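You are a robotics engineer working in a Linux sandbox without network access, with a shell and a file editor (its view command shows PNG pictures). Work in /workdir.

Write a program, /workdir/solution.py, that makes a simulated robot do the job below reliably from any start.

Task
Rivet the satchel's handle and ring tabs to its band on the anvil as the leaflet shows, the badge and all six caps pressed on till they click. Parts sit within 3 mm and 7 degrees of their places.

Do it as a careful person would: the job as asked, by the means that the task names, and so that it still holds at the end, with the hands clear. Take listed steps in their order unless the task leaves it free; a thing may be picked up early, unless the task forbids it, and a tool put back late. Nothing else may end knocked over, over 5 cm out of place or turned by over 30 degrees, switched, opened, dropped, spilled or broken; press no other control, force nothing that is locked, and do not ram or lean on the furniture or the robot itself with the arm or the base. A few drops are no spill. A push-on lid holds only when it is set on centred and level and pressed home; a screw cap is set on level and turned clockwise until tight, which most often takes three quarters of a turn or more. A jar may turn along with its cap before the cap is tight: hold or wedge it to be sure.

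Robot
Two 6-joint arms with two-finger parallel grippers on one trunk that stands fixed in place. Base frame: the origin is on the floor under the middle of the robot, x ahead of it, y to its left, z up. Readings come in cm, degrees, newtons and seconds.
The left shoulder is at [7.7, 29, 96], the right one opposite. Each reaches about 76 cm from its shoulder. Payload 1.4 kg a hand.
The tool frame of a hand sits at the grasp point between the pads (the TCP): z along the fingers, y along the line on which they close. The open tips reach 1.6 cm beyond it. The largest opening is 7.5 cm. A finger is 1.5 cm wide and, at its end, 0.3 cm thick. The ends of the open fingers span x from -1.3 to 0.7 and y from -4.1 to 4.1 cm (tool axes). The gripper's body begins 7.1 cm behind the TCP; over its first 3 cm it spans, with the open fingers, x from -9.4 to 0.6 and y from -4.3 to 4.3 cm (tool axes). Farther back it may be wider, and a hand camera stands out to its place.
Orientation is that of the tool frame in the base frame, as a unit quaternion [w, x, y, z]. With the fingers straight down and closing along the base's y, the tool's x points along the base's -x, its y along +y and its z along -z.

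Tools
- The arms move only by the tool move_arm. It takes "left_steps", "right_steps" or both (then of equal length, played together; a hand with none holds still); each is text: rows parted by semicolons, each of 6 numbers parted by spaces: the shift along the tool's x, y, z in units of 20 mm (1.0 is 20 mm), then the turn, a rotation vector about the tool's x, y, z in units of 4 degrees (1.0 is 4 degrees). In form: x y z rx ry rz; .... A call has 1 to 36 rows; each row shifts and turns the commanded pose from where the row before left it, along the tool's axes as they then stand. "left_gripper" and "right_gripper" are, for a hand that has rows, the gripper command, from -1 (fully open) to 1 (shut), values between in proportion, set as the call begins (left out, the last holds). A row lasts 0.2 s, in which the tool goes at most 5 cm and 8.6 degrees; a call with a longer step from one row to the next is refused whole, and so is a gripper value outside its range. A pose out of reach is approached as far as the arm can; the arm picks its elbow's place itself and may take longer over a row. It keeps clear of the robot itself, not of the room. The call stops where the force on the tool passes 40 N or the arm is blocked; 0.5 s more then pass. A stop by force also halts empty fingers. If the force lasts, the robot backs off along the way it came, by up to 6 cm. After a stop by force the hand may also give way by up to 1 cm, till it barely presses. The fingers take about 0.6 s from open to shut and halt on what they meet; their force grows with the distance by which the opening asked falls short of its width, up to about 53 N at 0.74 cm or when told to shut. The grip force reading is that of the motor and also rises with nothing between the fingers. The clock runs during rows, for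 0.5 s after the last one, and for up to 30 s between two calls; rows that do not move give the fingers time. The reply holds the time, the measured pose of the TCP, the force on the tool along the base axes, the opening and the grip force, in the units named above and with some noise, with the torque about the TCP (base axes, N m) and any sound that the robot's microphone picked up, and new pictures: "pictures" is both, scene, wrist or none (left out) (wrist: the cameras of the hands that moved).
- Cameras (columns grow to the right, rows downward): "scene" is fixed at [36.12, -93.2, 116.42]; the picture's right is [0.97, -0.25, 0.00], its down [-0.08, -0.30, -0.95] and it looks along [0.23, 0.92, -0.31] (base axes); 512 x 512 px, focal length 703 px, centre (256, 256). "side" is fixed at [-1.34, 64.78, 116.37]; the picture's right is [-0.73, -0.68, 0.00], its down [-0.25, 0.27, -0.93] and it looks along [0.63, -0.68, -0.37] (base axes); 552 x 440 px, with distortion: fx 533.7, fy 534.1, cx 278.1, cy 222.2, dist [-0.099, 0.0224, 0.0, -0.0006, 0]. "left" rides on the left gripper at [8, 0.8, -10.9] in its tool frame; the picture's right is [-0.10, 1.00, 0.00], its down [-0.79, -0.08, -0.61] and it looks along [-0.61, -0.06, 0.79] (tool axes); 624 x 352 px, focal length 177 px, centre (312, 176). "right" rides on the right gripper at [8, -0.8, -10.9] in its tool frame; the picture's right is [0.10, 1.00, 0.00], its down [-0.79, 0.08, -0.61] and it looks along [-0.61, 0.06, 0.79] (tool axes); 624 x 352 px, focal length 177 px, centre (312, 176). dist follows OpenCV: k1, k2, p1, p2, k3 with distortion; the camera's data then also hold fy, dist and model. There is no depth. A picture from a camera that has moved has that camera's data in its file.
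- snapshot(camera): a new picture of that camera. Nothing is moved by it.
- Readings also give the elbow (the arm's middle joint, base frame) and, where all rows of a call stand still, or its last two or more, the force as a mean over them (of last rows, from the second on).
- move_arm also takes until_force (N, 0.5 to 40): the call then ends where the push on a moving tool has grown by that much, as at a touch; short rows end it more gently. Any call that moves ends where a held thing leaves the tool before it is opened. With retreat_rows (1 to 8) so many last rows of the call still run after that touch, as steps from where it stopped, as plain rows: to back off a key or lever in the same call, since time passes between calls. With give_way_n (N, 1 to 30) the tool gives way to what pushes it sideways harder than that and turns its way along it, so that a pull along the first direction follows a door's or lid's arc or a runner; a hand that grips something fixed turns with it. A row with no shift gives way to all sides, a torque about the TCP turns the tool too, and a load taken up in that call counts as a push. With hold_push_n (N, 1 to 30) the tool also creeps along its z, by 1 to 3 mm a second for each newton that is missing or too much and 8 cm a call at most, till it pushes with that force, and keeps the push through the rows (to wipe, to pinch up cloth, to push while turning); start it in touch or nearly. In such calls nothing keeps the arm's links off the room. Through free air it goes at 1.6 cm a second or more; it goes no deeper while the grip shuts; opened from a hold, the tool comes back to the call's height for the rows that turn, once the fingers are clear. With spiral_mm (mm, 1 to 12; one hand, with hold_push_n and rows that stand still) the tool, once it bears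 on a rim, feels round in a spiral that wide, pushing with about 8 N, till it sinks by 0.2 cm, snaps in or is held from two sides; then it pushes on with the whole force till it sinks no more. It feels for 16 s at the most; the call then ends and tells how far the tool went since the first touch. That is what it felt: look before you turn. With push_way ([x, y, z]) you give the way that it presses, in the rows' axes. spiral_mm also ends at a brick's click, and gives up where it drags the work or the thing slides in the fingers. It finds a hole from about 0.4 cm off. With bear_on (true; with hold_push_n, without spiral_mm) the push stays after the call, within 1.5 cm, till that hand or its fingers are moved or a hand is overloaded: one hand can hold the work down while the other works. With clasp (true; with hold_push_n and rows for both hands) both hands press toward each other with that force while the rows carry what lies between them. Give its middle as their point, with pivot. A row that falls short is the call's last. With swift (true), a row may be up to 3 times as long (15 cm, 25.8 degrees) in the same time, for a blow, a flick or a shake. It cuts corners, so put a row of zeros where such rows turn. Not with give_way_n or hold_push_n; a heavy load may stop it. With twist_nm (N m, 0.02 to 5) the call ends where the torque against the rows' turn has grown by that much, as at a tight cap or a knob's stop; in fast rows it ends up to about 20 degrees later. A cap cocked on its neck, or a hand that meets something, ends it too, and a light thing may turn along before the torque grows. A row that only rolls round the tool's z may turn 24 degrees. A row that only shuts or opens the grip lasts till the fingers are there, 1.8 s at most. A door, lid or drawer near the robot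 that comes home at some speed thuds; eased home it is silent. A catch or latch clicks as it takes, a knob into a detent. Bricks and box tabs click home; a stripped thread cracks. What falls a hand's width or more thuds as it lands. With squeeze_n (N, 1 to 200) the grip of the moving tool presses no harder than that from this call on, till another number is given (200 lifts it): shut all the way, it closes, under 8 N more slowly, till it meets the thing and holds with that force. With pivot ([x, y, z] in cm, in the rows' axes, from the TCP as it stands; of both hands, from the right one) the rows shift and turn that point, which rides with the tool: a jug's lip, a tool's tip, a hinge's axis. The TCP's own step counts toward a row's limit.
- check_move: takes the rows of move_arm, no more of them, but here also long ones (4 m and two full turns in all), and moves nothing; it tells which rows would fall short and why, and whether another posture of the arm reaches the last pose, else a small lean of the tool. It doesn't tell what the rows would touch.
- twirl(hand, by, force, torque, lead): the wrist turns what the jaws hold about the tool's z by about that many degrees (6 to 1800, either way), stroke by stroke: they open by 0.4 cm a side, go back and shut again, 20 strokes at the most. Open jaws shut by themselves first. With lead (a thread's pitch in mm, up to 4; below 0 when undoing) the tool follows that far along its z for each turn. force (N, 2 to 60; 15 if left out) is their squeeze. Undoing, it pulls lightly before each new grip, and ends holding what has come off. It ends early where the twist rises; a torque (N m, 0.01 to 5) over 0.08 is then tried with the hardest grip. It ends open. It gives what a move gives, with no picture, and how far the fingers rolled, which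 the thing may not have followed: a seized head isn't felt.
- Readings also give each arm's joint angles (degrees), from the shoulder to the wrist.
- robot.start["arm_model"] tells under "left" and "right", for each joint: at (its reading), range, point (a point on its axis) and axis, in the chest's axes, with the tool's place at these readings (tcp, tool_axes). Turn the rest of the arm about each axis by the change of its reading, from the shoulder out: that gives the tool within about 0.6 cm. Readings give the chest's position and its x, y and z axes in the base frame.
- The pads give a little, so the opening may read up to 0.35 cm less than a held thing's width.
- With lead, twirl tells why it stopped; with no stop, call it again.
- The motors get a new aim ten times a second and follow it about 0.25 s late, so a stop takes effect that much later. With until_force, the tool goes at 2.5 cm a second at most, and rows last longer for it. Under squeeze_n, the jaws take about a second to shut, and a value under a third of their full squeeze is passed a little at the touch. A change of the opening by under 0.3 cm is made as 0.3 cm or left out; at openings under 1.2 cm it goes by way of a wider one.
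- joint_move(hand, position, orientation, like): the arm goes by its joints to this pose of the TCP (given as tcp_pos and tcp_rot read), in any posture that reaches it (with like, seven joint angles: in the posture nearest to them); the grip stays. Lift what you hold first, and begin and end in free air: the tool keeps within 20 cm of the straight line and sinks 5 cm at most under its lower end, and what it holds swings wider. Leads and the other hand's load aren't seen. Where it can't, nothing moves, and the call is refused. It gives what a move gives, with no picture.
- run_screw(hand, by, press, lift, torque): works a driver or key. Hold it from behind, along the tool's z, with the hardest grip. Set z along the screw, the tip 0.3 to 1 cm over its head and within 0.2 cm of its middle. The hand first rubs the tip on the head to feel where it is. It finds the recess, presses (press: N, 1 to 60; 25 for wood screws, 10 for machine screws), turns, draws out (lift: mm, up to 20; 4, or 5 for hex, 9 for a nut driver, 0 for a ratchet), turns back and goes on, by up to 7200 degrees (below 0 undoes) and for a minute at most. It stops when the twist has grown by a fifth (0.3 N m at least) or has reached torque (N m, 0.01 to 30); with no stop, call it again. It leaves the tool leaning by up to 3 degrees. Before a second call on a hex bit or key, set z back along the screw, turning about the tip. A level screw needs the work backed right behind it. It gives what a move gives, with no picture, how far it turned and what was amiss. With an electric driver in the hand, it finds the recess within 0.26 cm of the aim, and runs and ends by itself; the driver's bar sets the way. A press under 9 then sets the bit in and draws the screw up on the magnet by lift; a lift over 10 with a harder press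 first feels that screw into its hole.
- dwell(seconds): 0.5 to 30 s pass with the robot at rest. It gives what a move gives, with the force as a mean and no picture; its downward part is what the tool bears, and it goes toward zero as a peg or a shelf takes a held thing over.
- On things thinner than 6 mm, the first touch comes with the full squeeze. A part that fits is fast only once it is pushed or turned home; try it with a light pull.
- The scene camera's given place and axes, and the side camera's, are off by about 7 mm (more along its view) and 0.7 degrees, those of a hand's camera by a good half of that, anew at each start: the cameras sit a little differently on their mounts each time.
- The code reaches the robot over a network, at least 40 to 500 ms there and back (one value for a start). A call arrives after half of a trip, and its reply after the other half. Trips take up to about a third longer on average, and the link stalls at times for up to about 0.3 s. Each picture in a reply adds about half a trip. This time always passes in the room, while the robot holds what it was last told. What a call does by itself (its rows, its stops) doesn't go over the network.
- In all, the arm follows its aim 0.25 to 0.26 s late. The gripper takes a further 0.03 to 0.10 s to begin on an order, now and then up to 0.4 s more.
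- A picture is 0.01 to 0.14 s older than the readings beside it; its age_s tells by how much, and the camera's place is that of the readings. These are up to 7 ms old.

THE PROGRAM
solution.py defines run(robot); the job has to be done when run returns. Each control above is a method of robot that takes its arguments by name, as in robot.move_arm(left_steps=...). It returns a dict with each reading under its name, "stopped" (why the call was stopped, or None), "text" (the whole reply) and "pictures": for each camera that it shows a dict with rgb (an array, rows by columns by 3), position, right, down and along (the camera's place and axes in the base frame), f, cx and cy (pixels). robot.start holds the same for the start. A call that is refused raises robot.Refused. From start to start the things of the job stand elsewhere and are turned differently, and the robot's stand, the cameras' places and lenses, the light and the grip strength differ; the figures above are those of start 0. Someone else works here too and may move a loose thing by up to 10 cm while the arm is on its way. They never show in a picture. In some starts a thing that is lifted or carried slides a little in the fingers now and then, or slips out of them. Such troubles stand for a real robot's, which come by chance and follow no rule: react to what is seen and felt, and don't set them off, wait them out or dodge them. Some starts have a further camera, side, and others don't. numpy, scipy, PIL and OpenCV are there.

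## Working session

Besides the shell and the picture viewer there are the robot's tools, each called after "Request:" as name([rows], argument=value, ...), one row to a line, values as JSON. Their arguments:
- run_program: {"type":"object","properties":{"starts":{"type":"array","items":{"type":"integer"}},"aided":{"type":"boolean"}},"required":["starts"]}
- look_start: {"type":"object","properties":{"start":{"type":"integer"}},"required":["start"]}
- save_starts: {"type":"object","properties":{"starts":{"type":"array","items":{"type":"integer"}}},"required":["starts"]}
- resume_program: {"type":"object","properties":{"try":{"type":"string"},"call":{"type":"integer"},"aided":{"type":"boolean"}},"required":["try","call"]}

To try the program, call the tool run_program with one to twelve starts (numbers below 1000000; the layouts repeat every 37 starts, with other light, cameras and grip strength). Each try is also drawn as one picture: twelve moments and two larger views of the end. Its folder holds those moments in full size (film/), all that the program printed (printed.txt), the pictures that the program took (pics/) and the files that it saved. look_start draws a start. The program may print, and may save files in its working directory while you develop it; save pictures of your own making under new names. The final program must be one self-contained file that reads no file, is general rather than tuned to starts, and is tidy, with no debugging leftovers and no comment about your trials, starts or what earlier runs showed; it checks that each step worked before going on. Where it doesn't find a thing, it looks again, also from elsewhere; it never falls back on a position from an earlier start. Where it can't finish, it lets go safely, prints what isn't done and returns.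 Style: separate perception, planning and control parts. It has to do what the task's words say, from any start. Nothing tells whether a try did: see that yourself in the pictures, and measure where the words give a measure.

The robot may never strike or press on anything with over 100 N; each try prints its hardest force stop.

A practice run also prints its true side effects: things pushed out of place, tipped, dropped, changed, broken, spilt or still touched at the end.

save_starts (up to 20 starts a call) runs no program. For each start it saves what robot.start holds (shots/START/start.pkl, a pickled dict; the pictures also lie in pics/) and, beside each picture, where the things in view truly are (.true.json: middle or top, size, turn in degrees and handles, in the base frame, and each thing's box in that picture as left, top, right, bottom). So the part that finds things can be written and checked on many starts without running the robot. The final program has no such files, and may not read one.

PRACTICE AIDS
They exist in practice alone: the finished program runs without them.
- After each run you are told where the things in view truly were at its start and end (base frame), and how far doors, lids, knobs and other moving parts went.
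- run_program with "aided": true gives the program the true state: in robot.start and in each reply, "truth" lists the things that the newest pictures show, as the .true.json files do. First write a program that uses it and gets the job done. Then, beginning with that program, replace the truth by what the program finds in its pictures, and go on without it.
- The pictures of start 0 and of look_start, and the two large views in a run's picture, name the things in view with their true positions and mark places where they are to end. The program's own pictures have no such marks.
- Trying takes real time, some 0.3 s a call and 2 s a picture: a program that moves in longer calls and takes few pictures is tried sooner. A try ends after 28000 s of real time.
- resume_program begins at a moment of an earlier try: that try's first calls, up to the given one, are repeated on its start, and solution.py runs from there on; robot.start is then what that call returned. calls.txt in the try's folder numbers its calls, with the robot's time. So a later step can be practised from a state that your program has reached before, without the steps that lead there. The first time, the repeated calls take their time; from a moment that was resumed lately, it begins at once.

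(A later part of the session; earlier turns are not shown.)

```bash
cd /workdir; sed -n '161,345p' runs/060_start169/dev.txt | cut -c1-200
```

```text
PLAN strip at 0.0 cm from  strip [39.4 25.5 76. ]->[47.2 -6.4 76.6] left cost 8.0 tilt 5->5 az 15->90 at [10.2  0.  -0.4]
 seen [-0.    0.05  0.02 -0.   -0.    0.12] [0.96] None
  belies 161 0.96
 at grasp err [ 0.04 -0.02 -0.06  0.08 -0.07 -0.13] [-0.26 -0.04  0.17]
 shut w 2.75 of 2.78 []
  in hand [ 0.02 -0.04  0.    0.01 -0.   -0.14] w 2.75 None
  belies 32 1.00
  in hand [1.0] [ 0.03  0.02 -0.21 -0.01  1.25  0.09] w 2.75 None
  in hand [0.81] [ 0.01 -0.01 -0.3  -0.    1.71 -0.04] w 2.75 None
  in hand [0.63, 0.95, 0.96, 0.91] [-0.14 -0.   -1.5  -0.01  8.57  0.02] w 2.75 None
   dab [-0.16 -0.03 -0.29] seen [-0.24  0.11  1.29 -8.87  0.37 -0.27] h 79.22 [-1.   1.   1.8]
    ends [-0.26  0.29  3.13 -0.08  0.   -0.6 ]
    tried [-0.26  0.29  3.13]
  in hand [0.97] [-0.15  0.   -0.88 -0.    5.08  0.02] w 2.75 None
   dab [-0.13 -0.02  0.19] seen [-0.18  0.01  1.17 -5.33  0.09 -0.22] h 79.07 [ 1.1 -0.4  5.4]
    ends [-0.21  0.07  2.26 -0.13 -0.03  0.03]
TROUBLE the strip has turned between the fingers call 308
  in hand [0.84] [ 0.01  0.01 -0.17  0.01  1.08  0.05] w 2.75 None
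  in hand [1.0] [-0.05 -0.   -0.16 -0.01  0.92 -0.03] w 2.75 None
 RESULT post at 12.1 cm from  q 0.94 [ 0.04  0.09 -0.06 -3.15  0.87 -0.  ] None call 330
 RESULT post at 9.6 cm from t q 0.90 [ 0.03  0.07 -0.06  0.48 -0.27 -0.  ] None call 330
 RESULT post at 7.5 cm from t q 0.86 [ 0.02  0.09 -0.06 -1.86 -1.22 -0.  ] None call 330
STEP DONE the post at 12.1 cm from the anvil's middle call 330 real 807
 RESULT post at -12.1 cm from q 0.90 [-0.02 -0.02 -0.02  0.95 -2.33 -0.  ] None call 336
 RESULT post at -9.6 cm from  q 0.85 [-0.02 -0.03 -0.02 -0.42 -3.09 -0.  ] None call 336
 RESULT post at -7.5 cm from  q 0.89 [-0.02  0.01 -0.03 -0.28 -3.31 -0.  ] None call 336
STEP DONE the post at -12.1 cm from the anvil's middle call 336 real 824
PLAN strip at 0.0 cm from  strip [39.3 25.6 76. ]->[47.2 -6.4 76.6] left cost 9.8 tilt 15->15 az 15->90 at [ 8.   0.  -0.3]
 seen [-0.29  0.02  0.03 -0.    0.    0.01] [0.98] None
  belies 243 0.98
 at grasp err [ 0.    0.02  0.06  0.   -0.06  0.04] [-0.62 -0.05  0.21]
 shut w 2.75 of 2.78 []
  in hand [ 0.04  0.02 -0.    0.21  0.04 -0.23] w 2.75 None
  belies 205 0.99
  in hand [0.95] [-0.12  0.03  0.34 -0.08 -2.5   0.2 ] w 2.75 None
  in hand [0.98] [ 0.1  -0.03 -0.3   0.07  2.15 -0.23] w 2.75 None
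  in hand [0.99] [ 0.19 -0.01 -0.88  0.05  6.23 -0.08] w 2.75 None
   dab [-0.11 -0.21  0.51] seen [-0.14 -0.24  1.63 -7.19 -0.13 -0.28] h 79.53 [-0.8  1.4  5.4]
    ends [-0.2  -0.11  3.08 -0.09 -0.29  0.08]
    tried [-0.2  -0.11  3.08]
  in hand [0.96] [ 0.11  0.04 -0.97  0.04  6.78  0.25] w 2.75 None
   dab [-0.54  0.01  0.53] seen [-0.71 -0.02  1.57 -6.94  0.83 -0.86] h 79.48 [-1.3  1.4  6.4]
    ends [-0.84  0.1   3.01 -0.53 -0.08  0.09]
TROUBLE the strip has turned between the fingers call 353
  refused left left hand would fall short: row 14 (row 14: joint 4 at its end (1 is at the shoulder); short by 1.6 cm and 4.0 degrees; another posture of the arm rea
  in hand [0.97] [ 0.03 -0.   -0.05  0.    0.37  0.02] w 2.75 None
  in hand [0.94] [-0.01 -0.   -0.06 -0.01  0.42 -0.01] w 2.75 None
 RESULT post at 12.1 cm from  q 0.90 [ 0.06  0.1  -0.07 -1.3   1.19  0.  ] None call 372
 RESULT post at 9.6 cm from t q 0.87 [ 0.04  0.05 -0.06  0.33  0.3  -0.  ] None call 372
 RESULT post at 7.5 cm from t q 0.86 [ 0.08  0.07 -0.09 -1.66 -2.61  0.  ] None call 372
STEP DONE the post at 12.1 cm from the anvil's middle call 372 real 956
 RESULT post at -12.1 cm from q 0.84 [-0.04 -0.05 -0.03  0.33 -1.61 -0.  ] None call 378
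 RESULT post at -9.6 cm from  q 0.84 [-0.03 -0.03 -0.02  0.22 -3.12 -0.  ] None call 378
 RESULT post at -7.5 cm from  q 0.87 [-0.02 -0.02 -0.02 -0.56 -3.63 -0.  ] None call 378
STEP DONE the post at -12.1 cm from the anvil's middle call 378 real 973
PLAN strip at 0.0 cm from  strip [39.3 25.6 76. ]->[47.2 -6.4 76.6] left cost 11.1 tilt 30->30 az 15->-90 at [ 3.3  0.  -0.1]
 seen [-0.12 -0.07 -0.01 -0.    0.   -0.03] [0.93] None
  belies 30 0.93
 at grasp err [ 0.06  0.   -0.11  0.28 -0.12 -0.03] [ 0.08  0.09 -0.23]
 shut w 2.72 of 2.78 []
  in hand [-0.11 -0.03  0.06 -0.1   0.01 -0.16] w 2.72 None
  belies 65 1.00
  in hand [0.8] [-0.01 -0.    0.02 -0.01 -0.37 -0.04] w 2.72 None
  in hand [0.85] [-0.01 -0.   -0.03  0.06  0.29  0.01] w 2.72 None
  in hand [0.26, 0.67, 0.51, 0.57] [-0.32 -0.   -0.41 -0.    8.02 -0.08] w 2.72 None
   dab [ 0.08 -0.21  0.67] seen [ 0.16 -0.22  1.11  7.06 -0.55  0.15] h 79.13 [-0.6  0.6  5.2]
    ends [ 0.08 -0.35  2.62  0.16 -0.16 -0.37]
    tried [ 0.08 -0.35  2.62]
  in hand [0.17, 0.35, 0.39, 0.35] [-0.    0.01 -0.02  0.08  0.59  0.1 ] w 2.72 None
   dab [ 0.06 -0.47  0.86] seen [ 0.11 -0.48  0.84 -0.89 -0.68 -0.63] h 78.84 [0.1 0.7 5.6]
    ends [ 0.23 -0.48  0.65 -0.03 -0.48  1.01]
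    tried [-0.03 -0.48  1.01]
  in hand [0.19, 0.52, 0.6, 0.27] [-0.65 -0.03 -1.04 -0.23 10.08 -0.3 ] w 2.72 None
   dab [-0.04 -0.37  0.85] seen [-0.05 -0.25  2.02  8.6  -0.63  0.03] h 80.01 [-0.2  0.5  5.4]
    ends [-0.08 -0.38  3.83 -0.03 -0.1   0.2 ]
TROUBLE the strip has turned between the fingers call 400
  in hand [0.41, 0.69, 0.85, 0.61] [ 0.63  0.03  0.82  0.22 -6.64  0.24] w 2.72 None
  in hand [0.79] [-0.01 -0.    0.01 -0.01 -0.06 -0.01] w 2.72 None
 RESULT post at 12.1 cm from  q 0.93 [ 0.05  0.07 -0.06 -2.61  1.61 -0.  ] None call 419
 RESULT post at 9.6 cm from t q 0.89 [ 0.08  0.06 -0.08  0.74 -1.83 -0.  ] None call 419
 RESULT post at 7.5 cm from t q 0.90 [ 0.05  0.07 -0.09 -1.53 -1.22 -0.  ] None call 419
STEP DONE the post at 12.1 cm from the anvil's middle call 419 real 1115
 RESULT post at -12.1 cm from q 0.89 [-0.04 -0.03 -0.03 -0.54 -2.05  0.  ] None call 425
 RESULT post at -9.6 cm from  q 0.86 [-0.01 -0.03 -0.03  0.3  -2.16 -0.  ] None call 425
 RESULT post at -7.5 cm from  q 0.91 [ 0.01 -0.01 -0.04 -0.82 -2.71 -0.  ] None call 425
STEP DONE the post at -12.1 cm from the anvil's middle call 425 real 1135
PLAN strip at 0.0 cm from  strip [39.3 25.6 76. ]->[47.2 -6.4 76.6] right cost 11.3 tilt 45->45 az 15->90 at [-2.6  0.   0. ]
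 seen [ 0.17  0.05  0.24 -0.    0.   -0.27] [0.32, 0.5, 0.85, 0.25] None
  belies 268 0.85
 at grasp err [-0.   -0.11 -0.19 -0.29  0.14 -0.1 ] [ 0.18  0.44 -0.41]
 shut w 2.72 of 2.78 []
  in hand [ 0.02 -0.29 -0.1  -0.33  0.06 -0.  ] w 2.72 None
  belies 242 0.67
  in hand [0.83] [ 0.11  0.02 -0.12 -0.3   0.54 -0.31] w 2.72 None
  in hand [0.87] [ 0.03  0.   -0.02  0.03  0.02 -0.08] w 2.72 None
  in hand [0.69, 0.84, 0.56, 0.7] [-0.12 -0.    0.    0.22 -1.25 -0.06] w 2.72 None
   dab [0.69 1.   1.03] seen [ 0.7   1.22  1.45  4.44 -2.    0.42] h 79.22 [ 0.4 -0.4  4.5]
  in hand [0.71, 0.71, 0.85, 0.52] [ 0.    0.    0.01 -0.03 -0.16  0.1 ] w 2.72 None
  in hand [0.4, 0.72, 0.61, 0.72] [-0.2  -0.01 -0.43  0.18 -4.1   0.09] w 2.72 None
   dab [0.58 0.89 0.83] seen [ 0.57  0.82  1.63  6.96 -1.31  0.6 ] h 79.34 [-1.5 -1.1  5.3]
  in hand [0.82] [ 0.05 -0.01  0.07  0.02  0.09  0.08] w 2.72 None
  in hand [0.27, 0.78, 0.83, 0.69] [-0.13 -0.03 -0.17  0.16 -3.92  0.21] w 2.72 None
   dab [0.66 0.88 1.03] seen [ 0.66  0.96  1.61  6.93 -1.29  0.48] h 79.36 [-1.1 -0.5  8.3]
  in hand [0.72, 0.8, 0.83, 0.5] [-0.02  0.01  0.07 -0.12 -0.51  0.01] w 2.72 None
  in hand [0.48, 0.99, 0.79, 0.82] [-0.04  0.02 -0.23 -0.24 -5.65 -0.06] w 2.72 None
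   dab [0.2  0.25 0.83] seen [0.18 0.18 1.17 6.69 0.09 0.22] h 78.91 [-1.9 -1.5 11.2]
    ends [ 0.22  0.25 -0.27  0.12  0.09  2.54]
TROUBLE the strip has turned between the fingers call 466
  in hand [0.94] [-0.01 -0.   -0.02 -0.03 -0.57  0.04] w 2.72 None
  in hand [0.96] [-0.01 -0.   -0.01 -0.07 -0.09  0.05] w 2.72 None
 RESULT post at 12.1 cm from  q 0.88 [ 0.04  0.05 -0.07 -2.85  1.74 -0.  ] None call 484
 RESULT post at 9.6 cm from t q 0.81 [ 0.05  0.05 -0.07  1.23  0.41  0.  ] None call 484
 RESULT post at 7.5 cm from t q 0.82 [ 0.04  0.09 -0.06  1.08 -1.05  0.  ] None call 484
STEP DONE the post at 12.1 cm from the anvil's middle call 484 real 1343
 RESULT post at -12.1 cm from q 0.53 [-0.   -0.06  0.04 -0.13 -1.03  0.  ] None call 491
 RESULT post at -9.6 cm from  q 0.66 [-0.03 -0.06  0.01 -0.55 -3.5   0.  ] None call 491
 RESULT post at -7.5 cm from  q 0.71 [-0.06 -0.13  0.07 -1.66 -0.96  0.  ] None call 491
STEP DONE the post at -12.1 cm from the anvil's middle call 491 real 1362
PLAN strip at 0.0 cm from  strip [37.9 21.7 76.2]->[47.2 -6.4 76.6] right cost 47.6 tilt 30->30 az 15->90 at [-4.7  0.  -0.1]
 seen [-0.06  0.19  0.03 -0.    0.   -1.29] [0.8, 0.84, 0.84, 0.77] None
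  belies 277 0.84
 at grasp err [-0.07  0.16  0.16  0.37 -0.07  0.07] [0.46 1.08 4.39]
 shut w 0.03 of 2.78 []
  in hand [ 0.02  2.33 -0.01  0.11 -0.01  0.17] w 0.03 None
TROUBLE a strip is not where it should be call 508
  cand strip 2.0 [(array([37., 23.]), 1.35), (array([40., 24.]), 1.12), (array([35., 22.]), 0.82)]
ANVIL [47.24 -6.39 74.  ] 89.7 call 517 cpu 214 mem ['192136', '169416']
STOCK band(41.1,19.0,76.0) handle(47.8,-4.8,74.0) badge(36.6,-14.4,75.4) ring tab(30.0,-16.6,74.0) ring tab(65.1,-3.1,74.0) cap(53.1,-15.9,73.9) cap(67.4,-11.4,74.0) cap(39.1,-26.6,75.2) cap(28.4,-21.
 RESULT post at 12.1 cm from  q 0.84 [ 0.06  0.09 -0.08 -1.29  0.99 -0.  ] None call 524
 RESULT post at 9.6 cm from t q 0.79 [ 0.05  0.07 -0.07  1.18 -0.62 -0.  ] None call 524
 RESULT post at 7.5 cm from t q 0.86 [ 0.11  0.09 -0.1  -1.28 -4.36  0.  ] None call 524
STEP DONE the post at 12.1 cm from the anvil's middle call 524 real 1486
 RESULT post at -12.1 cm from q 0.86 [ 0.03 -0.07 -0.03 -0.84 -1.93  0.  ] None call 530
 RESULT post at -9.6 cm from  q 0.87 [ 0.02 -0.03 -0.03 -1.33 -1.8   0.  ] None call 530
 RESULT post at -7.5 cm from  q 0.93 [ 0.   -0.04 -0.04 -2.01 -2.4  -0.  ] None call 530
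STEP DONE the post at -12.1 cm from the anvil's middle call 530 real 1505
PLAN strip at 0.0 cm from  strip [37.5 23.1 76. ]->[47.2 -6.4 76.6] left cost 10.8 tilt 15->15 az 18->90 at [10.   0.  -0.3]
 seen [ 0.14 -0.29  0.06  0.   -0.   -1.15] [0.95] None
  belies 225 0.95
 at grasp err [ 0.05 -0.02  0.24 -0.11 -0.12 -0.13] [2.18 0.74 5.3 ]
 shut w 2.75 of 2.78 []
  in hand [ 0.01 -0.18 -0.03  0.17  0.04  0.45] w 2.75 None
  belies 184 0.85
  in hand [0.81] [ 0.13  0.02 -0.34  0.04  1.85  0.12] w 2.75 None
  in hand [0.73, 0.79, 0.78, 0.74] [ 0.1  -0.05 -0.41  0.19  2.16 -0.18] w 2.75 None
  in hand [0.65, 0.79, 0.6, 0.8] [ 0.12 -0.05 -0.85  0.11  4.81 -0.23] w 2.75 None
   dab [-0.3   0.03 -0.2 ] seen [-0.47  0.01  0.65 -4.68  0.23 -0.55] h 78.58 [-0.5  0.7  4.1]
    ends [-0.52  0.08  1.63 -0.32  0.   -0.34]
    tried [-0.52  0.08  1.63]
  in hand [0.9] [-0.04  0.   -0.45 -0.02  2.49 -0.01] w 2.72 None
   dab [-0.75  0.35 -0.29] seen [-1.05  0.39 -0.07 -1.24  1.52 -0.97] h 77.86 [-1.3  1.1  4.6]
  in hand [0.74, 0.74, 0.69, 0.71] [ 0.01 -0.01 -0.32  0.    1.85 -0.04] w 2.72 None
  in hand [0.9] [-0.01 -0.01 -0.34 -0.01  1.95 -0.07] w 2.72 None
   dab [ 0.45 -0.32 -0.07] seen [ 0.6  -0.32  0.48 -2.66 -1.06  0.32] h 78.41 [-0.8  1.1  1.8]
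    ends [ 0.62 -0.3   0.98  0.5  -0.33 -0.12]
TROUBLE the strip has turned between the fingers call 560
  in hand [0.74, 0.72, 0.71, 0.7] [ 0.01 -0.02 -0.14  0.01  0.8  -0.12] w 2.72 None
  in hand [0.84] [ 0.01 -0.01 -0.02  0.01  0.11 -0.04] w 2.72 None
 RESULT post at 12.1 cm from  q 0.86 [ 0.05  0.07 -0.08 -2.    1.53  0.  ] None call 582
 RESULT post at 9.6 cm from t q 0.90 [-0.01  0.05 -0.04  0.15 -2.7  -0.  ] None call 582
 RESULT post at 7.5 cm from t q 0.87 [ 0.02  0.07 -0.06 -2.2  -0.26  0.  ] None call 582
STEP DONE the post at 12.1 cm from the anvil's middle call 582 real 1691
 RESULT post at -12.1 cm from q 0.86 [ 0.04 -0.06 -0.03 -0.42 -2.44 -0.  ] None call 588
 RESULT post at -9.6 cm from  q 0.87 [ 0.03 -0.01 -0.03 -0.37 -2.02 -0.  ] None call 588
 RESULT post at -7.5 cm from  q 0.88 [-0.   -0.02 -0.03 -0.63 -1.9  -0.  ] None call 588
STEP DONE the post at -12.1 cm from the anvil's middle call 588 real 1711
PLAN strip at 0.0 cm from  strip [37.7 22.9 76.1]->[47.2 -6.4 76.6] left cost 18.4 tilt 5->5 az 17->90 at [10.2  0.  -0.4]
 seen [-0.44 -0.06  0.02 -0.    0.   -0.19] [0.99] None
  belies 166 0.99
 at grasp err [ 0.13 -0.07  0.36 -0.33 -0.35 -0.17] [1.97 0.32 6.78]
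 shut w 2.75 of 2.78 []
  in hand [-0.13 -0.2  -0.03  0.06  0.04  1.03] w 2.75 None
  belies 87 0.92
  in hand [0.9] [ 0.03 -0.11 -0.18  0.12  0.97 -0.54] w 2.72 None
  in hand [0.94] [ 0.02 -0.01 -0.39  0.01  2.23 -0.05] w 2.72 None
  in hand [0.74, 0.94, 0.86, 0.89] [-0.05 -0.01 -0.55  0.    3.03 -0.04] w 2.72 None
   dab [-0.63  0.09  0.03] seen [-0.85  0.1   0.56 -2.84  0.98 -0.86] h 78.47 [-0.7  0.8  6.6]
  in hand [0.84] [-0.03 -0.01 -0.43  0.01  2.4  -0.03] w 2.72 None
  in hand [0.97] [-0.06  0.   -0.58 -0.02  3.26 -0.03] w 2.69 None
   dab [ 0.53 -0.4   0.3 ] seen [ 0.61 -0.43  1.19 -4.51 -1.51  0.1 ] h 79.08 [-0.6  0.7  3. ]
LOST strip 0.0 [47.33  3.7  80.41] [] None
TROUBLE a strip is not where it should be call 618
  cand strip 2.0 [(array([34., 29.]), 0.44), (array([31., 23.]), 0.77), (array([34., 28.]), 0.45)]
  cand strip 0 [(array([ 53., -33.]), 0.52), (array([ 53., -38.]), 0.42), (array([ 52., -30.]), 0.45)]
  cand strip 1.2 [(array([ 51., -30.]), 0.65), (array([ 53., -34.]), 0.48), (array([ 52., -26.]), 0.45)]
```

```bash
cd /workdir; sed -n '371,440p' runs/060_start162/dev.txt | cut -c1-240; grep -n -i "stopp" runs/060_start162/log.txt | head
```

```text
RELAY cap [69.3  0.4 74. ]->[36. 15. 74.] right cost 12.3 tilt 50->50 az 30->105 at [0.3 0.2 0.7] tilt 0 -> 0
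 seen [ 0.22  0.01  0.09 -0.    0.   -0.  ] [1.0] None
  belies 23 1.00
 at grasp err [-0.36 -0.05 -0.61 -0.33  0.75  0.1 ] [-8.23 -3.97  3.55]
TROUBLE a cap is not where it should be call 609
rivets ['cap [69.2  0.4 73.9] t0 0.92', 'cap [ 50.4 -10.3  76.1] t179 0.67', 'post [ 50.4 -10.6  75.7] t106 0.49']
EXAMINED cap [69.2  0.4 73.9] t0 0.92 -> cap [69.3  0.3 74. ] t0 0.95 3 None call 626
ANVIL [51.99  8.97 74.  ] 89.9 call 626 cpu 219 mem ['191548', '173212']
STOCK cap(69.3,0.3,74.0)
RELAY cap [69.3  0.3 74. ]->[36. 15. 74.] right cost 16.3 tilt 50->50 az 30->105 at [0.3 0.2 0.7] tilt 0 -> 0
 seen [ 1.44  0.46  0.37 -0.    0.   -0.  ] [0.12, 1.0, 1.0, 0.64] None
  belies 21 1.00
 at grasp err [ 0.48  0.14  3.25  1.83 -3.83  0.02] [-1.12 -0.52  1.82]
TROUBLE a cap is not where it should be call 642
rivets ['cap [69.2  0.3 73.9] t0 0.92']
EXAMINED cap [69.2  0.3 73.9] t0 0.92 -> cap [69.2  0.3 74. ] t0 0.94 3 None call 659
ANVIL [51.99  8.97 74.  ] 89.9 call 659 cpu 229 mem ['191548', '173212']
STOCK cap(69.2,0.3,74.0)
RELAY cap [69.2  0.3 74. ]->[36. 15. 74.] right cost 20.6 tilt 50->50 az 30->105 at [0.3 0.2 0.7] tilt 0 -> 0
 seen [ 1.05  0.31  0.01 -0.    0.   -0.  ] [0.74, 1.0, 1.0, 1.0] None
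  belies 22 1.00
 at grasp err [-0.86 -0.38  0.52  0.21 -0.4   0.02] [0.04 0.44 0.94]
TROUBLE a cap is not where it should be call 675
rivets ['cap [69.2  0.4 73.9] t0 0.93']
EXAMINED cap [69.2  0.4 73.9] t0 0.93 -> cap [69.2  0.3 74. ] t0 0.95 3 None call 692
ANVIL [51.99  8.97 74.  ] 89.9 call 692 cpu 239 mem ['191548', '173212']
STOCK cap(69.2,0.3,74.0)
RELAY cap [69.2  0.3 74. ]->[36. 15. 74.] right cost 24.5 tilt 50->50 az 30->105 at [0.3 0.2 0.7] tilt 0 -> 0
 seen [ 1.11  0.5   0.02 -0.    0.   -0.  ] [0.87, 1.0, 1.0, 1.0] None
  belies 22 1.00
 at grasp err [-1.58 -0.71 -2.94 -1.33  3.03 -0.02] [-6.72 -3.23  4.13]
TROUBLE a cap is not where it should be call 708
rivets ['cap [69.4  0.3 74. ] t0 0.96']
EXAMINED cap [69.4  0.3 74. ] t0 0.96 -> cap [69.5  0.3 74. ] t0 0.97 3 None call 724
ANVIL [51.99  8.97 74.  ] 89.9 call 724 cpu 246 mem ['191548', '173212']
STOCK cap(69.5,0.3,74.0)
RELAY cap [69.5  0.3 74. ]->[36. 15. 74.] right cost 32.4 tilt 50->50 az 30->105 at [0.2 0.1 0.6] tilt 0 -> 0
 seen [ 0.25  0.14  0.3  -0.    0.   -0.  ] [1.0] None
  belies 23 1.00
 at grasp err [-0.42 -0.28 -0.32 -0.47  0.96  0.18] [-6.19 -3.13  2.06]
TROUBLE a cap is not where it should be call 732
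rivets ['cap [69.4  0.3 74. ] t0 0.95']
EXAMINED cap [69.4  0.3 74. ] t0 0.95 -> cap [69.3  0.3 74. ] t0 0.98 3 None call 748
ANVIL [51.99  8.97 74.  ] 89.9 call 748 cpu 252 mem ['191548', '173212']
STOCK cap(69.3,0.3,74.0)
RELAY cap [69.3  0.3 74. ]->[36. 15. 74.] right cost 32.0 tilt 50->50 az 30->105 at [0.3 0.2 0.7] tilt 0 -> 0
 seen [0. 0. 0. 0. 0. 0.] [0.0, 0.0, 0.0, 0.0] None
  belies 24 0.00
TROUBLE a cap is not where it should be call 752
rivets ['cap [69.3  0.3 74. ] t0 0.95']
EXAMINED cap [69.3  0.3 74. ] t0 0.95 -> cap [69.3  0.3 74. ] t0 0.95 3 None call 769
ANVIL [51.99  8.97 74.  ] 89.9 call 769 cpu 260 mem ['191548', '173212']
STOCK cap(69.3,0.3,74.0)
RELAY cap [69.3  0.3 74. ]->[36. 15. 74.] right cost 36.3 tilt 50->50 az 30->105 at [0.3 0.2 0.7] tilt 0 -> 0
 seen [0. 0. 0. 0. 0. 0.] [0.0, 0.0, 0.0, 0.0] None
  belies 25 0.00
TROUBLE a cap is not where it should be call 773
rivets ['cap [69.3  0.2 74. ] t0 0.97']
EXAMINED cap [69.3  0.2 74. ] t0 0.97 -> cap [69.4  0.3 74. ] t0 0.95 3 None call 788
ANVIL [51.99  8.97 74.  ] 89.9 call 788 cpu 268 mem ['191548', '173212']
STOCK cap(69.4,0.3,74.0)
RELAY cap [69.4  0.3 74. ]->[36. 15. 74.] right cost 36.9 tilt 50->50 az 30->105 at [0.3 0.2 0.7] tilt 0 -> 0
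 seen [0. 0. 0. 0. 0. 0.] [0.0, 0.0, 0.0, 0.0] None
  belies 23 0.00
Stopped: a cap is not where it should be.
Not done: the cap at 9.6 cm from the anvil's middle.
13614:stopped in row 3 (right hand): the force on the tool passed its limit at 40 N (the readings are from after the stop); the commanded pose is now the measured one
```

View /workdir/runs/060_start169/film.png

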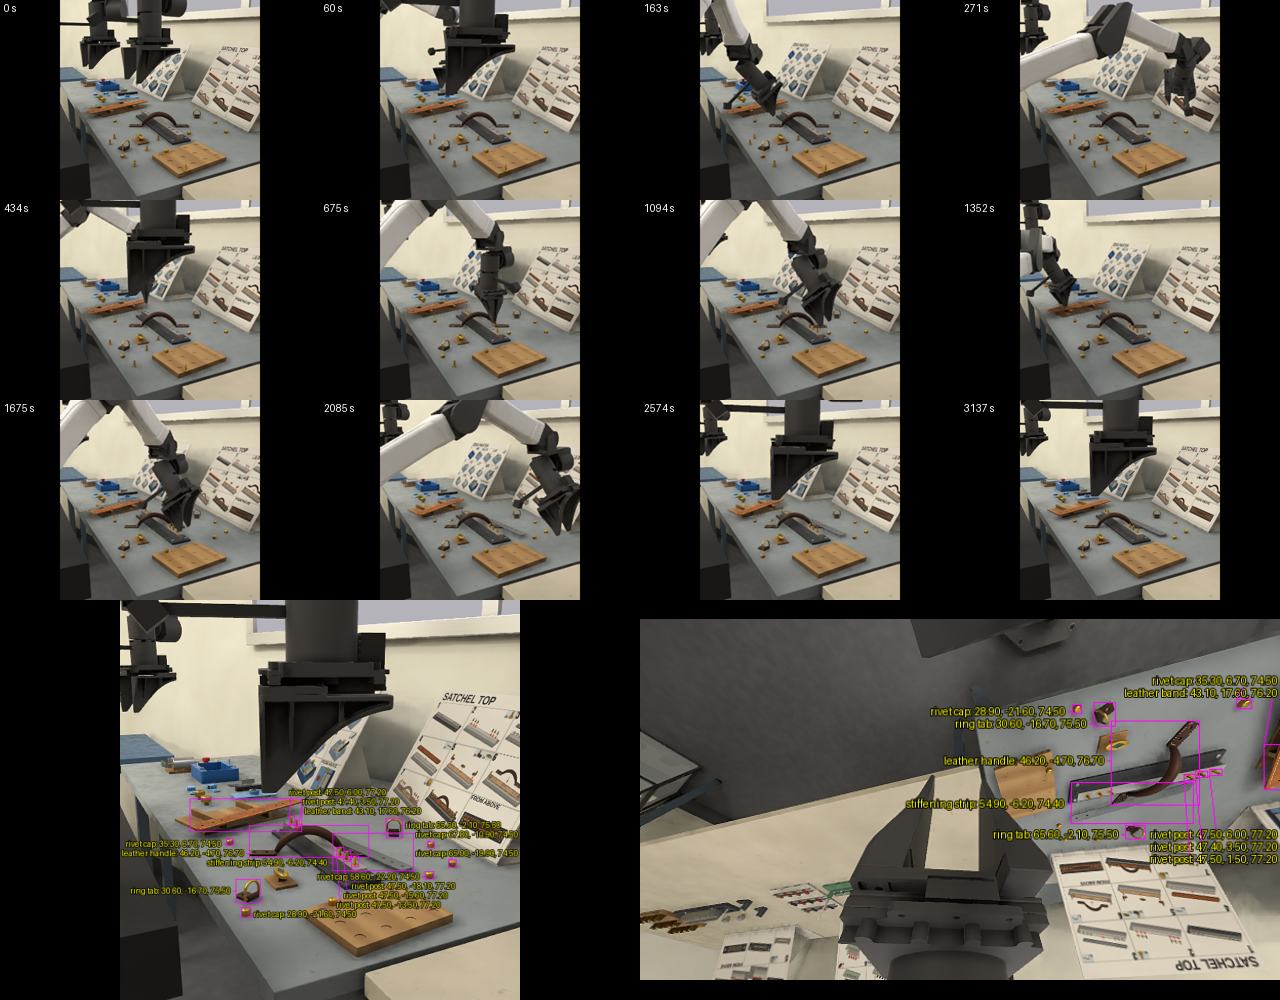

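View /workdir/runs/060_start159/film.png

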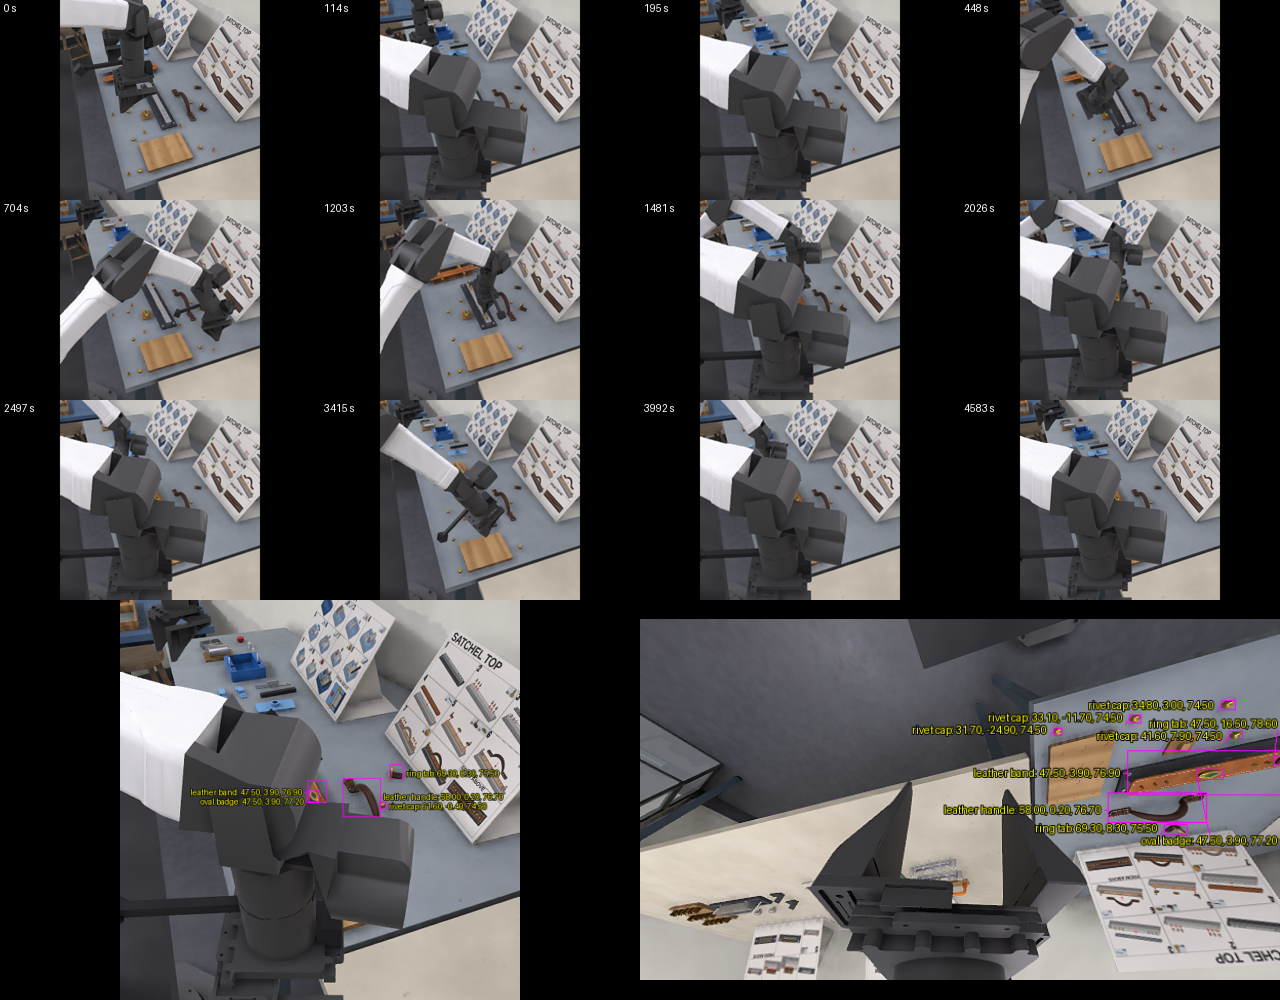

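```bash
cd /workdir; cat src/23_find.py | sed -n '215,420p'; ls shots | tr '\n' ' '; ls shots/21 shots/21/pics; cat tmp/plan4.py
```

```text
    else:
        up = view.fingers[2, :3]
        ahead = unit(np.cross(Y, up))
        body.expect((0.1, 0.05, 0.01, 3 if body.shape in TALL else 0.3, 0.05, 1),
                    frame(PINCH[:3, 3], ahead, np.cross(up, ahead), up))
    refine(body, [view], blockers, (6, 4, 3, 2, 1.5) if body.shape in TALL else (3, 2, 1.5))


def track(body, view, blockers, first):
    """Fits the pose of a held part, also if it has turned between the fingers; it cannot have slid
    far from its first pose without dropping."""
    def slide():
        return apply(body.pose @ inverse(first), PINCH[:3, 3]) - PINCH[:3, 3]

    def match_at(start):
        body.pose = start
        body.expect((0.1, 0.03, 0.06, 1, 2, 0) if body.shape in ROUND else
                    (0.04, 0.02, 0.02, 1.5 if body.shape in TALL else 0.3, 1.5, 0.3), None if body.shape in ROUND else PINCH)
        return refine(body, [view], blockers, (3, 2, 1.5)) - 0.3 * max(norm(slide()) - 0.3, 0)

    if body.shape in ROUND:
        start, match = body.pose, match_of([trace(view, body, 1.5, blockers)])
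        body.fits = [round(float(match), 2), round(float(match_at(start)), 2)]  #D
        if match_at(start) < max(match + 0.3, 0.75):
            body.pose = start
        return
    turns = np.linspace(-1, 1, 21) * min(130 / body.shape.radius, 30)
    poses = [PINCH @ pose(turn=turn * Y) @ inverse(PINCH) @ shifted(body.pose, -slide()) for turn in turns]
    refit(body, match_at, poses, 0.6 * np.array([X, Z]), [view], blockers, 0.25)


def best_views(views, place, blockers, count, radius=0.55):
    """The views that show most of a small thing at this place, and largest."""
    probes = place + radius * np.array([X, -X, Y, -Y, Z, 0 * Z])
    merits = [np.mean(view.shows(probes) & ~hidden(view, probes, blockers)) ** 3 * view.scale(place)
              if view.shows(place) else 0 for view in views]
    return [views[i] for i in np.argsort(merits)[::-1][:count] if merits[i] > 0.3 * max(merits)]


BORE_PROBES = np.array([prism(circle(0.42), 0), prism(circle(0.1), 0)])


def silhouette(view, body):
    """The pixels round a small body, and how much of each it covers."""
    middle = apply(body.pose, body.shape.middle)
    half = int(min(1.25 * view.scale(middle) * norm(view.rays(view.project(middle))) + 3, 60))
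    corner = np.round(view.project(middle)) - half
    drawn = np.zeros((8 * half, 8 * half), np.uint8)
    for piece in body.shape.solids:
        fill(drawn, (view.project(apply(body.pose, piece.corners)) - corner + 0.5) * 4 - 0.5, 255)
    drawn = cv2.resize(drawn.astype(np.float32) / 255, None, None, 0.25, 0.25, cv2.INTER_AREA)
    return np.dstack(np.meshgrid(*[np.arange(2 * half)] * 2)) + corner, cv2.GaussianBlur(drawn, (0, 0), 0.8)


def bore_shows(view, cap):
    """How well a view should show a cap's bore, from 0 to 1."""
    facing = -unit(view.camera[:3, 3] - cap.place) @ cap.pose[:3, 2]
    return ramp(facing, 0.3, 0.55) * ramp(view.scale(cap.place), 6, 12) * view.shows(apply(cap.pose, BORE_PROBES)).all()


def bore_darkness(view, cap, shift):
    """How much darker than most of the rim round it a cap's bore is."""
    rim, bore = view.values("grey", view.project(apply(cap.pose, BORE_PROBES)) + shift)
    return 1 - bore.min() / max(np.percentile(rim, 20), 0.05)


def open_pixels(view, place, level, blockers):
    """The mask of a view's pixels that have nothing in front of a small part on this level, and not the floor behind it."""
    pixels = np.argwhere(view.clear)[:, ::-1]
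    pixels = pixels[norm(pixels - view.project(place)) < 2.5 * view.scale(place)]
    pixels = pixels[apply(inverse(view.eye.bench), view.on_level(pixels, TABLE))[:, 0] > TABLE_FRONT + 0.4]
    mask, origin, rays = np.zeros_like(view.clear), view.camera[:3, 3], unit(view.rays(pixels))
    if len(pixels):
        depths = np.minimum(norm(place - origin) - 0.3, (level + 0.3 - origin[2]) / np.minimum(rays[:, 2], -1e-3))
        mask[pixels[:, 1], pixels[:, 0]] = ~hidden(view, origin + rays * depths[:, None], blockers, 0.06)
    return mask


def gold_match(body, masks, play=0.25):
    """How well a gold body explains the gold round it, from about 1 down, in views that are given
    with the masks of their open pixels; each view may be off by the play."""
    misfit = total = 1e-6
    evidence = 0
    for view, mask in masks.items():
        pixels, drawn = silhouette(view, body)
        near, shift = cv2.dilate(drawn, np.ones((5, 5))) > 0.02, np.zeros(2)
        limit = play * view.scale(body.place)
        for step in (1, 1, 0):
            usable = sample(mask, pixels + shift) * near
            gold = ramp(view.values("gold", pixels + shift), 0.05, 0.43)
            seen, modelled = (np.tensordot(usable * each + 1e-9, pixels) / np.sum(usable * each + 1e-9)
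                              for each in (gold, drawn))
            shift = np.clip(shift + step * (seen - modelled), -limit, limit)
        misfit, total = misfit + np.sum(usable * (gold - drawn) ** 2), total + np.sum(usable * drawn ** 2)
        sharpness = body.shape is CAP and bore_shows(view, body)
        if sharpness:
            evidence += sharpness * np.clip(0.6 * (bore_darkness(view, body, shift) - 0.1 - 0.16 * sharpness), -0.08, 0.12)
    return 1 - misfit / total + np.clip(evidence, -0.15, 0.15)


# Each way that a post or cap can rest: the turn of its axis from upright, the height of its
# origin, and the point of its axis that looks like its middle.
RESTS = [(POST, 0, 0.0, 0.45), (POST, 106, 0.53, 0.5), (CAP, 0, 0.0, 0.45), (CAP, 90, 0.6, 0.45),
         (CAP, 180, 0.95, 0.45)]


def identify(place, level, views, blockers, rests=RESTS):
    """The post or cap, resting on this level, that best explains the gold at this place."""
    best, masks = (-np.inf, None), {view: open_pixels(view, place, level, blockers) for view in views}
    for shape, tilt, height, middle in rests:
        options = []
        for yaw in np.arange(0, 360, 22.5) if tilt % 180 else [0]:
            guess = pose(turn=yaw * Z) @ pose(turn=tilt * Y)
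            guess[:3, 3] = *(place - middle * guess[:3, 2])[:2], level + height
            options.append(Body(shape, guess, (1, 1, 0.03, 0, 0, 20 * (tilt % 180 > 0))))
        body = max(options, key=lambda option: gold_match(option, masks))
        refine(body, views, blockers, (2, 1.5, 1.5))
        best = max(best, (gold_match(body, masks) - 0.015 * (tilt > 0), body), key=lambda pair: pair[0])
    return best


def badge_likeness(badge, views):
    """How green a badge's face is and how brassy its back, in the views that show them; from 0 to 1."""
    total, weights = 0, 0.01
    for view in views:
        facing = unit(view.camera[:3, 3] - badge.middle) @ badge.pose[:3, 2]
        probes = apply(badge.pose, prism(circle(1, count=8) * (0.6, 0.2), 0.56 * (facing > 0)))
        colours = functools.partial(channel, view.values("rgb", view.project(probes)))
        green, gold = MATERIALS["green"](colours), MATERIALS["gold"](colours)
        total += facing ** 2 * np.mean(green if facing > 0 else gold * (1 - green))
        weights += facing ** 2
    return total / weights


def identify_badge(flat, views, blockers):
    """The badge, on its pins, its edge or its face, that best explains the views over this level pose."""
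    views, options = best_views(views, flat[:3, 3] + 0.5 * Z, blockers, 5), [(0, flat)]
    for roll in (19, -19, 90, -90, 180) if len(views) > 1 else ():
        badge = Body(OUTLINED_BADGE, flat)
        starts = [flat @ shifted(resting(BADGE, pose(turn=roll * X)), rise * Z) for rise in (0, 0.45)]
        match = refine_from(starts, badge, views, blockers, (1, 1, 0.3, 8, 8, 8), 0.88)
        options.append((match + 0.7 * badge_likeness(badge, views) - 0.55, badge.pose))
        print('     roll', roll, badge.place, 'tilt %.0f match %.2f like %.2f' % (tilt_of(badge.pose), match, badge_likeness(badge, views)))  #D
    score, best = max(options, key=lambda pair: pair[0])
    return score, Body(BADGE, best @ pose(turn=180 * (best[2, 1] < 0) * Z))  # always rolled the same way round


def reidentify(body, views, blockers, supports):
    """What a small part turns out to be in these views, and how well that explains them."""
    lowest, under = apply(body.pose, body.shape.corners)[:, 2].min(), level_at(body.middle, supports)
    level = under if -0.1 < lowest - under < 0.7 else lowest
    if body.shape is BADGE:
        return identify_badge(pose((*body.middle[:2], level), heading(body.pose[:3, 0]) * Z), views, blockers)
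    return identify(triangulate(views, np.r_[apply(body.pose, 0.45 * Z)[:2], level + 0.45]), level, views, blockers)


def level_at(place, supports):
    """The height of the top of whatever lies under this place."""
    level = TABLE
    for body in supports:
        inward = inverse(body.pose)
        for piece in body.shape.solids:
            start, end = apply(inward, [(*place[:2], TABLE + 10), (*place[:2], TABLE)])
            level = max(level, TABLE + 10 * (1 - piece.crossed(start, end[None], 0)[0]))
    return TABLE + ANVIL_PLATE if abs(level - TABLE - 0.58) < 0.05 else level


def find_rivets(plan, supports, blockers, known):
    """The posts and caps that the plan shows besides the known ones; the surest first."""
    options = []
    for height in (0, 1.0, 2.1, 2.85):
        for place in plan.peaks("gold", height + 0.45, 0.22):
            levels = (level_at(place + step, supports) for step in 0.45 * np.array([0 * X, X, -X, Y, -Y]))
            level = next((level for level in levels if abs(level - TABLE - height) < 0.45), None)
            place[2] = (level or 0) + 0.45
            if level is None or not plan.is_ours(place) or any(
                    body.shape.distance(apply(inverse(body.pose), [place])) < 0.35 for body in (*known, *blockers)):
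                continue
            seeing = best_views(plan.views, place, blockers, 6)
            if len(seeing) > 1:
                place = triangulate(seeing, place)
                if np.percentile([view.values("gold", view.project(place)) for view in seeing], 30) > 0.14:
                    options.append(identify(place, level, seeing, blockers))
    found = []
    for score, body in sorted(options, key=lambda pair: -pair[0]):
        if score > 0.45 and all(norm((body.middle - other.middle)[:2]) > 0.95 for other in (*known, *found)):
            body.certainty = score
            found.append(body)
    print('rivets', [describe((b.certainty, b)) for b in found])  #D
    return found


def triangulate(views, place):
    """Moves a place on its level to the middle of the gold that the views show round it."""
    ticks = np.linspace(-0.8, 0.8, 17)
    around = np.dstack([*np.meshgrid(ticks, ticks), np.zeros((17, 17))]).reshape(-1, 3)
    for _ in range(2):
        gold = np.mean([np.clip(view.values("gold", view.project(place + around)), 0, 0.4)
                        for view in views], 0)
        weight = np.maximum(gold - 0.5 * gold.max(), 0) + 1e-9
        place = place + weight @ around / weight.sum()
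    return place


0 1 10 11 12 13 14 15 16 17 18 19 2 20 21 22 23 24 25 26 27 28 29 3 30 31 32 33 34 35 36 4 5 6 7 8 9 shots/21:
pics
start.pkl

shots/21/pics:
000_left.json
000_left.png
000_left.true.json
000_right.json
000_right.png
000_right.true.json
000_scene.json
000_scene.png
000_scene.true.json
000_side.json
000_side.png
000_side.true.json
# plans for caps with the finished work in place, and for posts on the plate
exec(open('/workdir/dev/off.py').read())
import sys,time
from multiprocessing import Pool
def one(d):
    S=load(d+'/survey.pkl'); sc=S['sc']; eyes=list({v.eye:0 for v in S['V']}); P=Planner(sc,eyes); slots=[s for st in leaflet_steps() for s in st]; o=[]
    t0=time.time()
    fin=[Body(s.shape,s.goals(sc)[0]) for s in slots if s.shape in (BAND,*TALL)]
    for b in list(sc.loose):
        if b.shape in (POST,) and P.needs_moving(b,fin):
            goals=[g for s in slots if s.shape is b.shape for g in s.goals(sc)]
            t=next(P.rightings(b,5) if tilt_of(b.pose)>35 else P.stopovers(b,goals),None)
            o.append('MOVE '+(plan_text(b,t) if t else 'NONE %s'%b.place))
    caps=[b for b in sc.loose if b.shape is CAP and tilt_of(b.pose)<35]
    sc.loose=caps; sc.placed=[Body(s.shape,s.goals(sc)[0]) for s in slots if s.shape is not CAP]
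    for s in slots:
        if s.shape is CAP and caps:
            goals=s.goals(sc)
            costs=P.prospects([b.pose for b in caps],goals,grasps_of(CAP)); up=[caps[k] for k in np.argsort(costs)[:3]]
            t=next(heapq.merge(*(P.deliveries(b,goals) for b in up),key=lambda t:t.cost),None)
            if t is None: o.append('%s none'%s.along); continue
            b=next(b for b in up if b.pose is t.start); st=''
            E=t.goal@t.grasp.fingers
            if t.cost-t.crowding>9:
                so=next(P.stopovers(up[0],goals),None); st=' stop %s'%(so and round(so.cost,1))
            o.append('%.1f: %.1f(%.1f) t%.0f cam %.1f%s'%(s.along,t.cost,t.crowding,angle_between(E[:3,2],-Z),clearance(CAMERA,E,sc.standing(b)),st))
            caps.remove(b); sc.placed.append(Body(CAP,t.goal))
    return d.split('_')[1]+': '+'; '.join(o)+' %.0fs'%(time.time()-t0)
with Pool(2) as p:
    for l in p.imap(one,[d for a in sys.argv[1:] for d in sorted(glob.glob('/workdir/runs/'+a)) if glob.glob(d+'/survey.pkl')]): print(l,flush=True)
```

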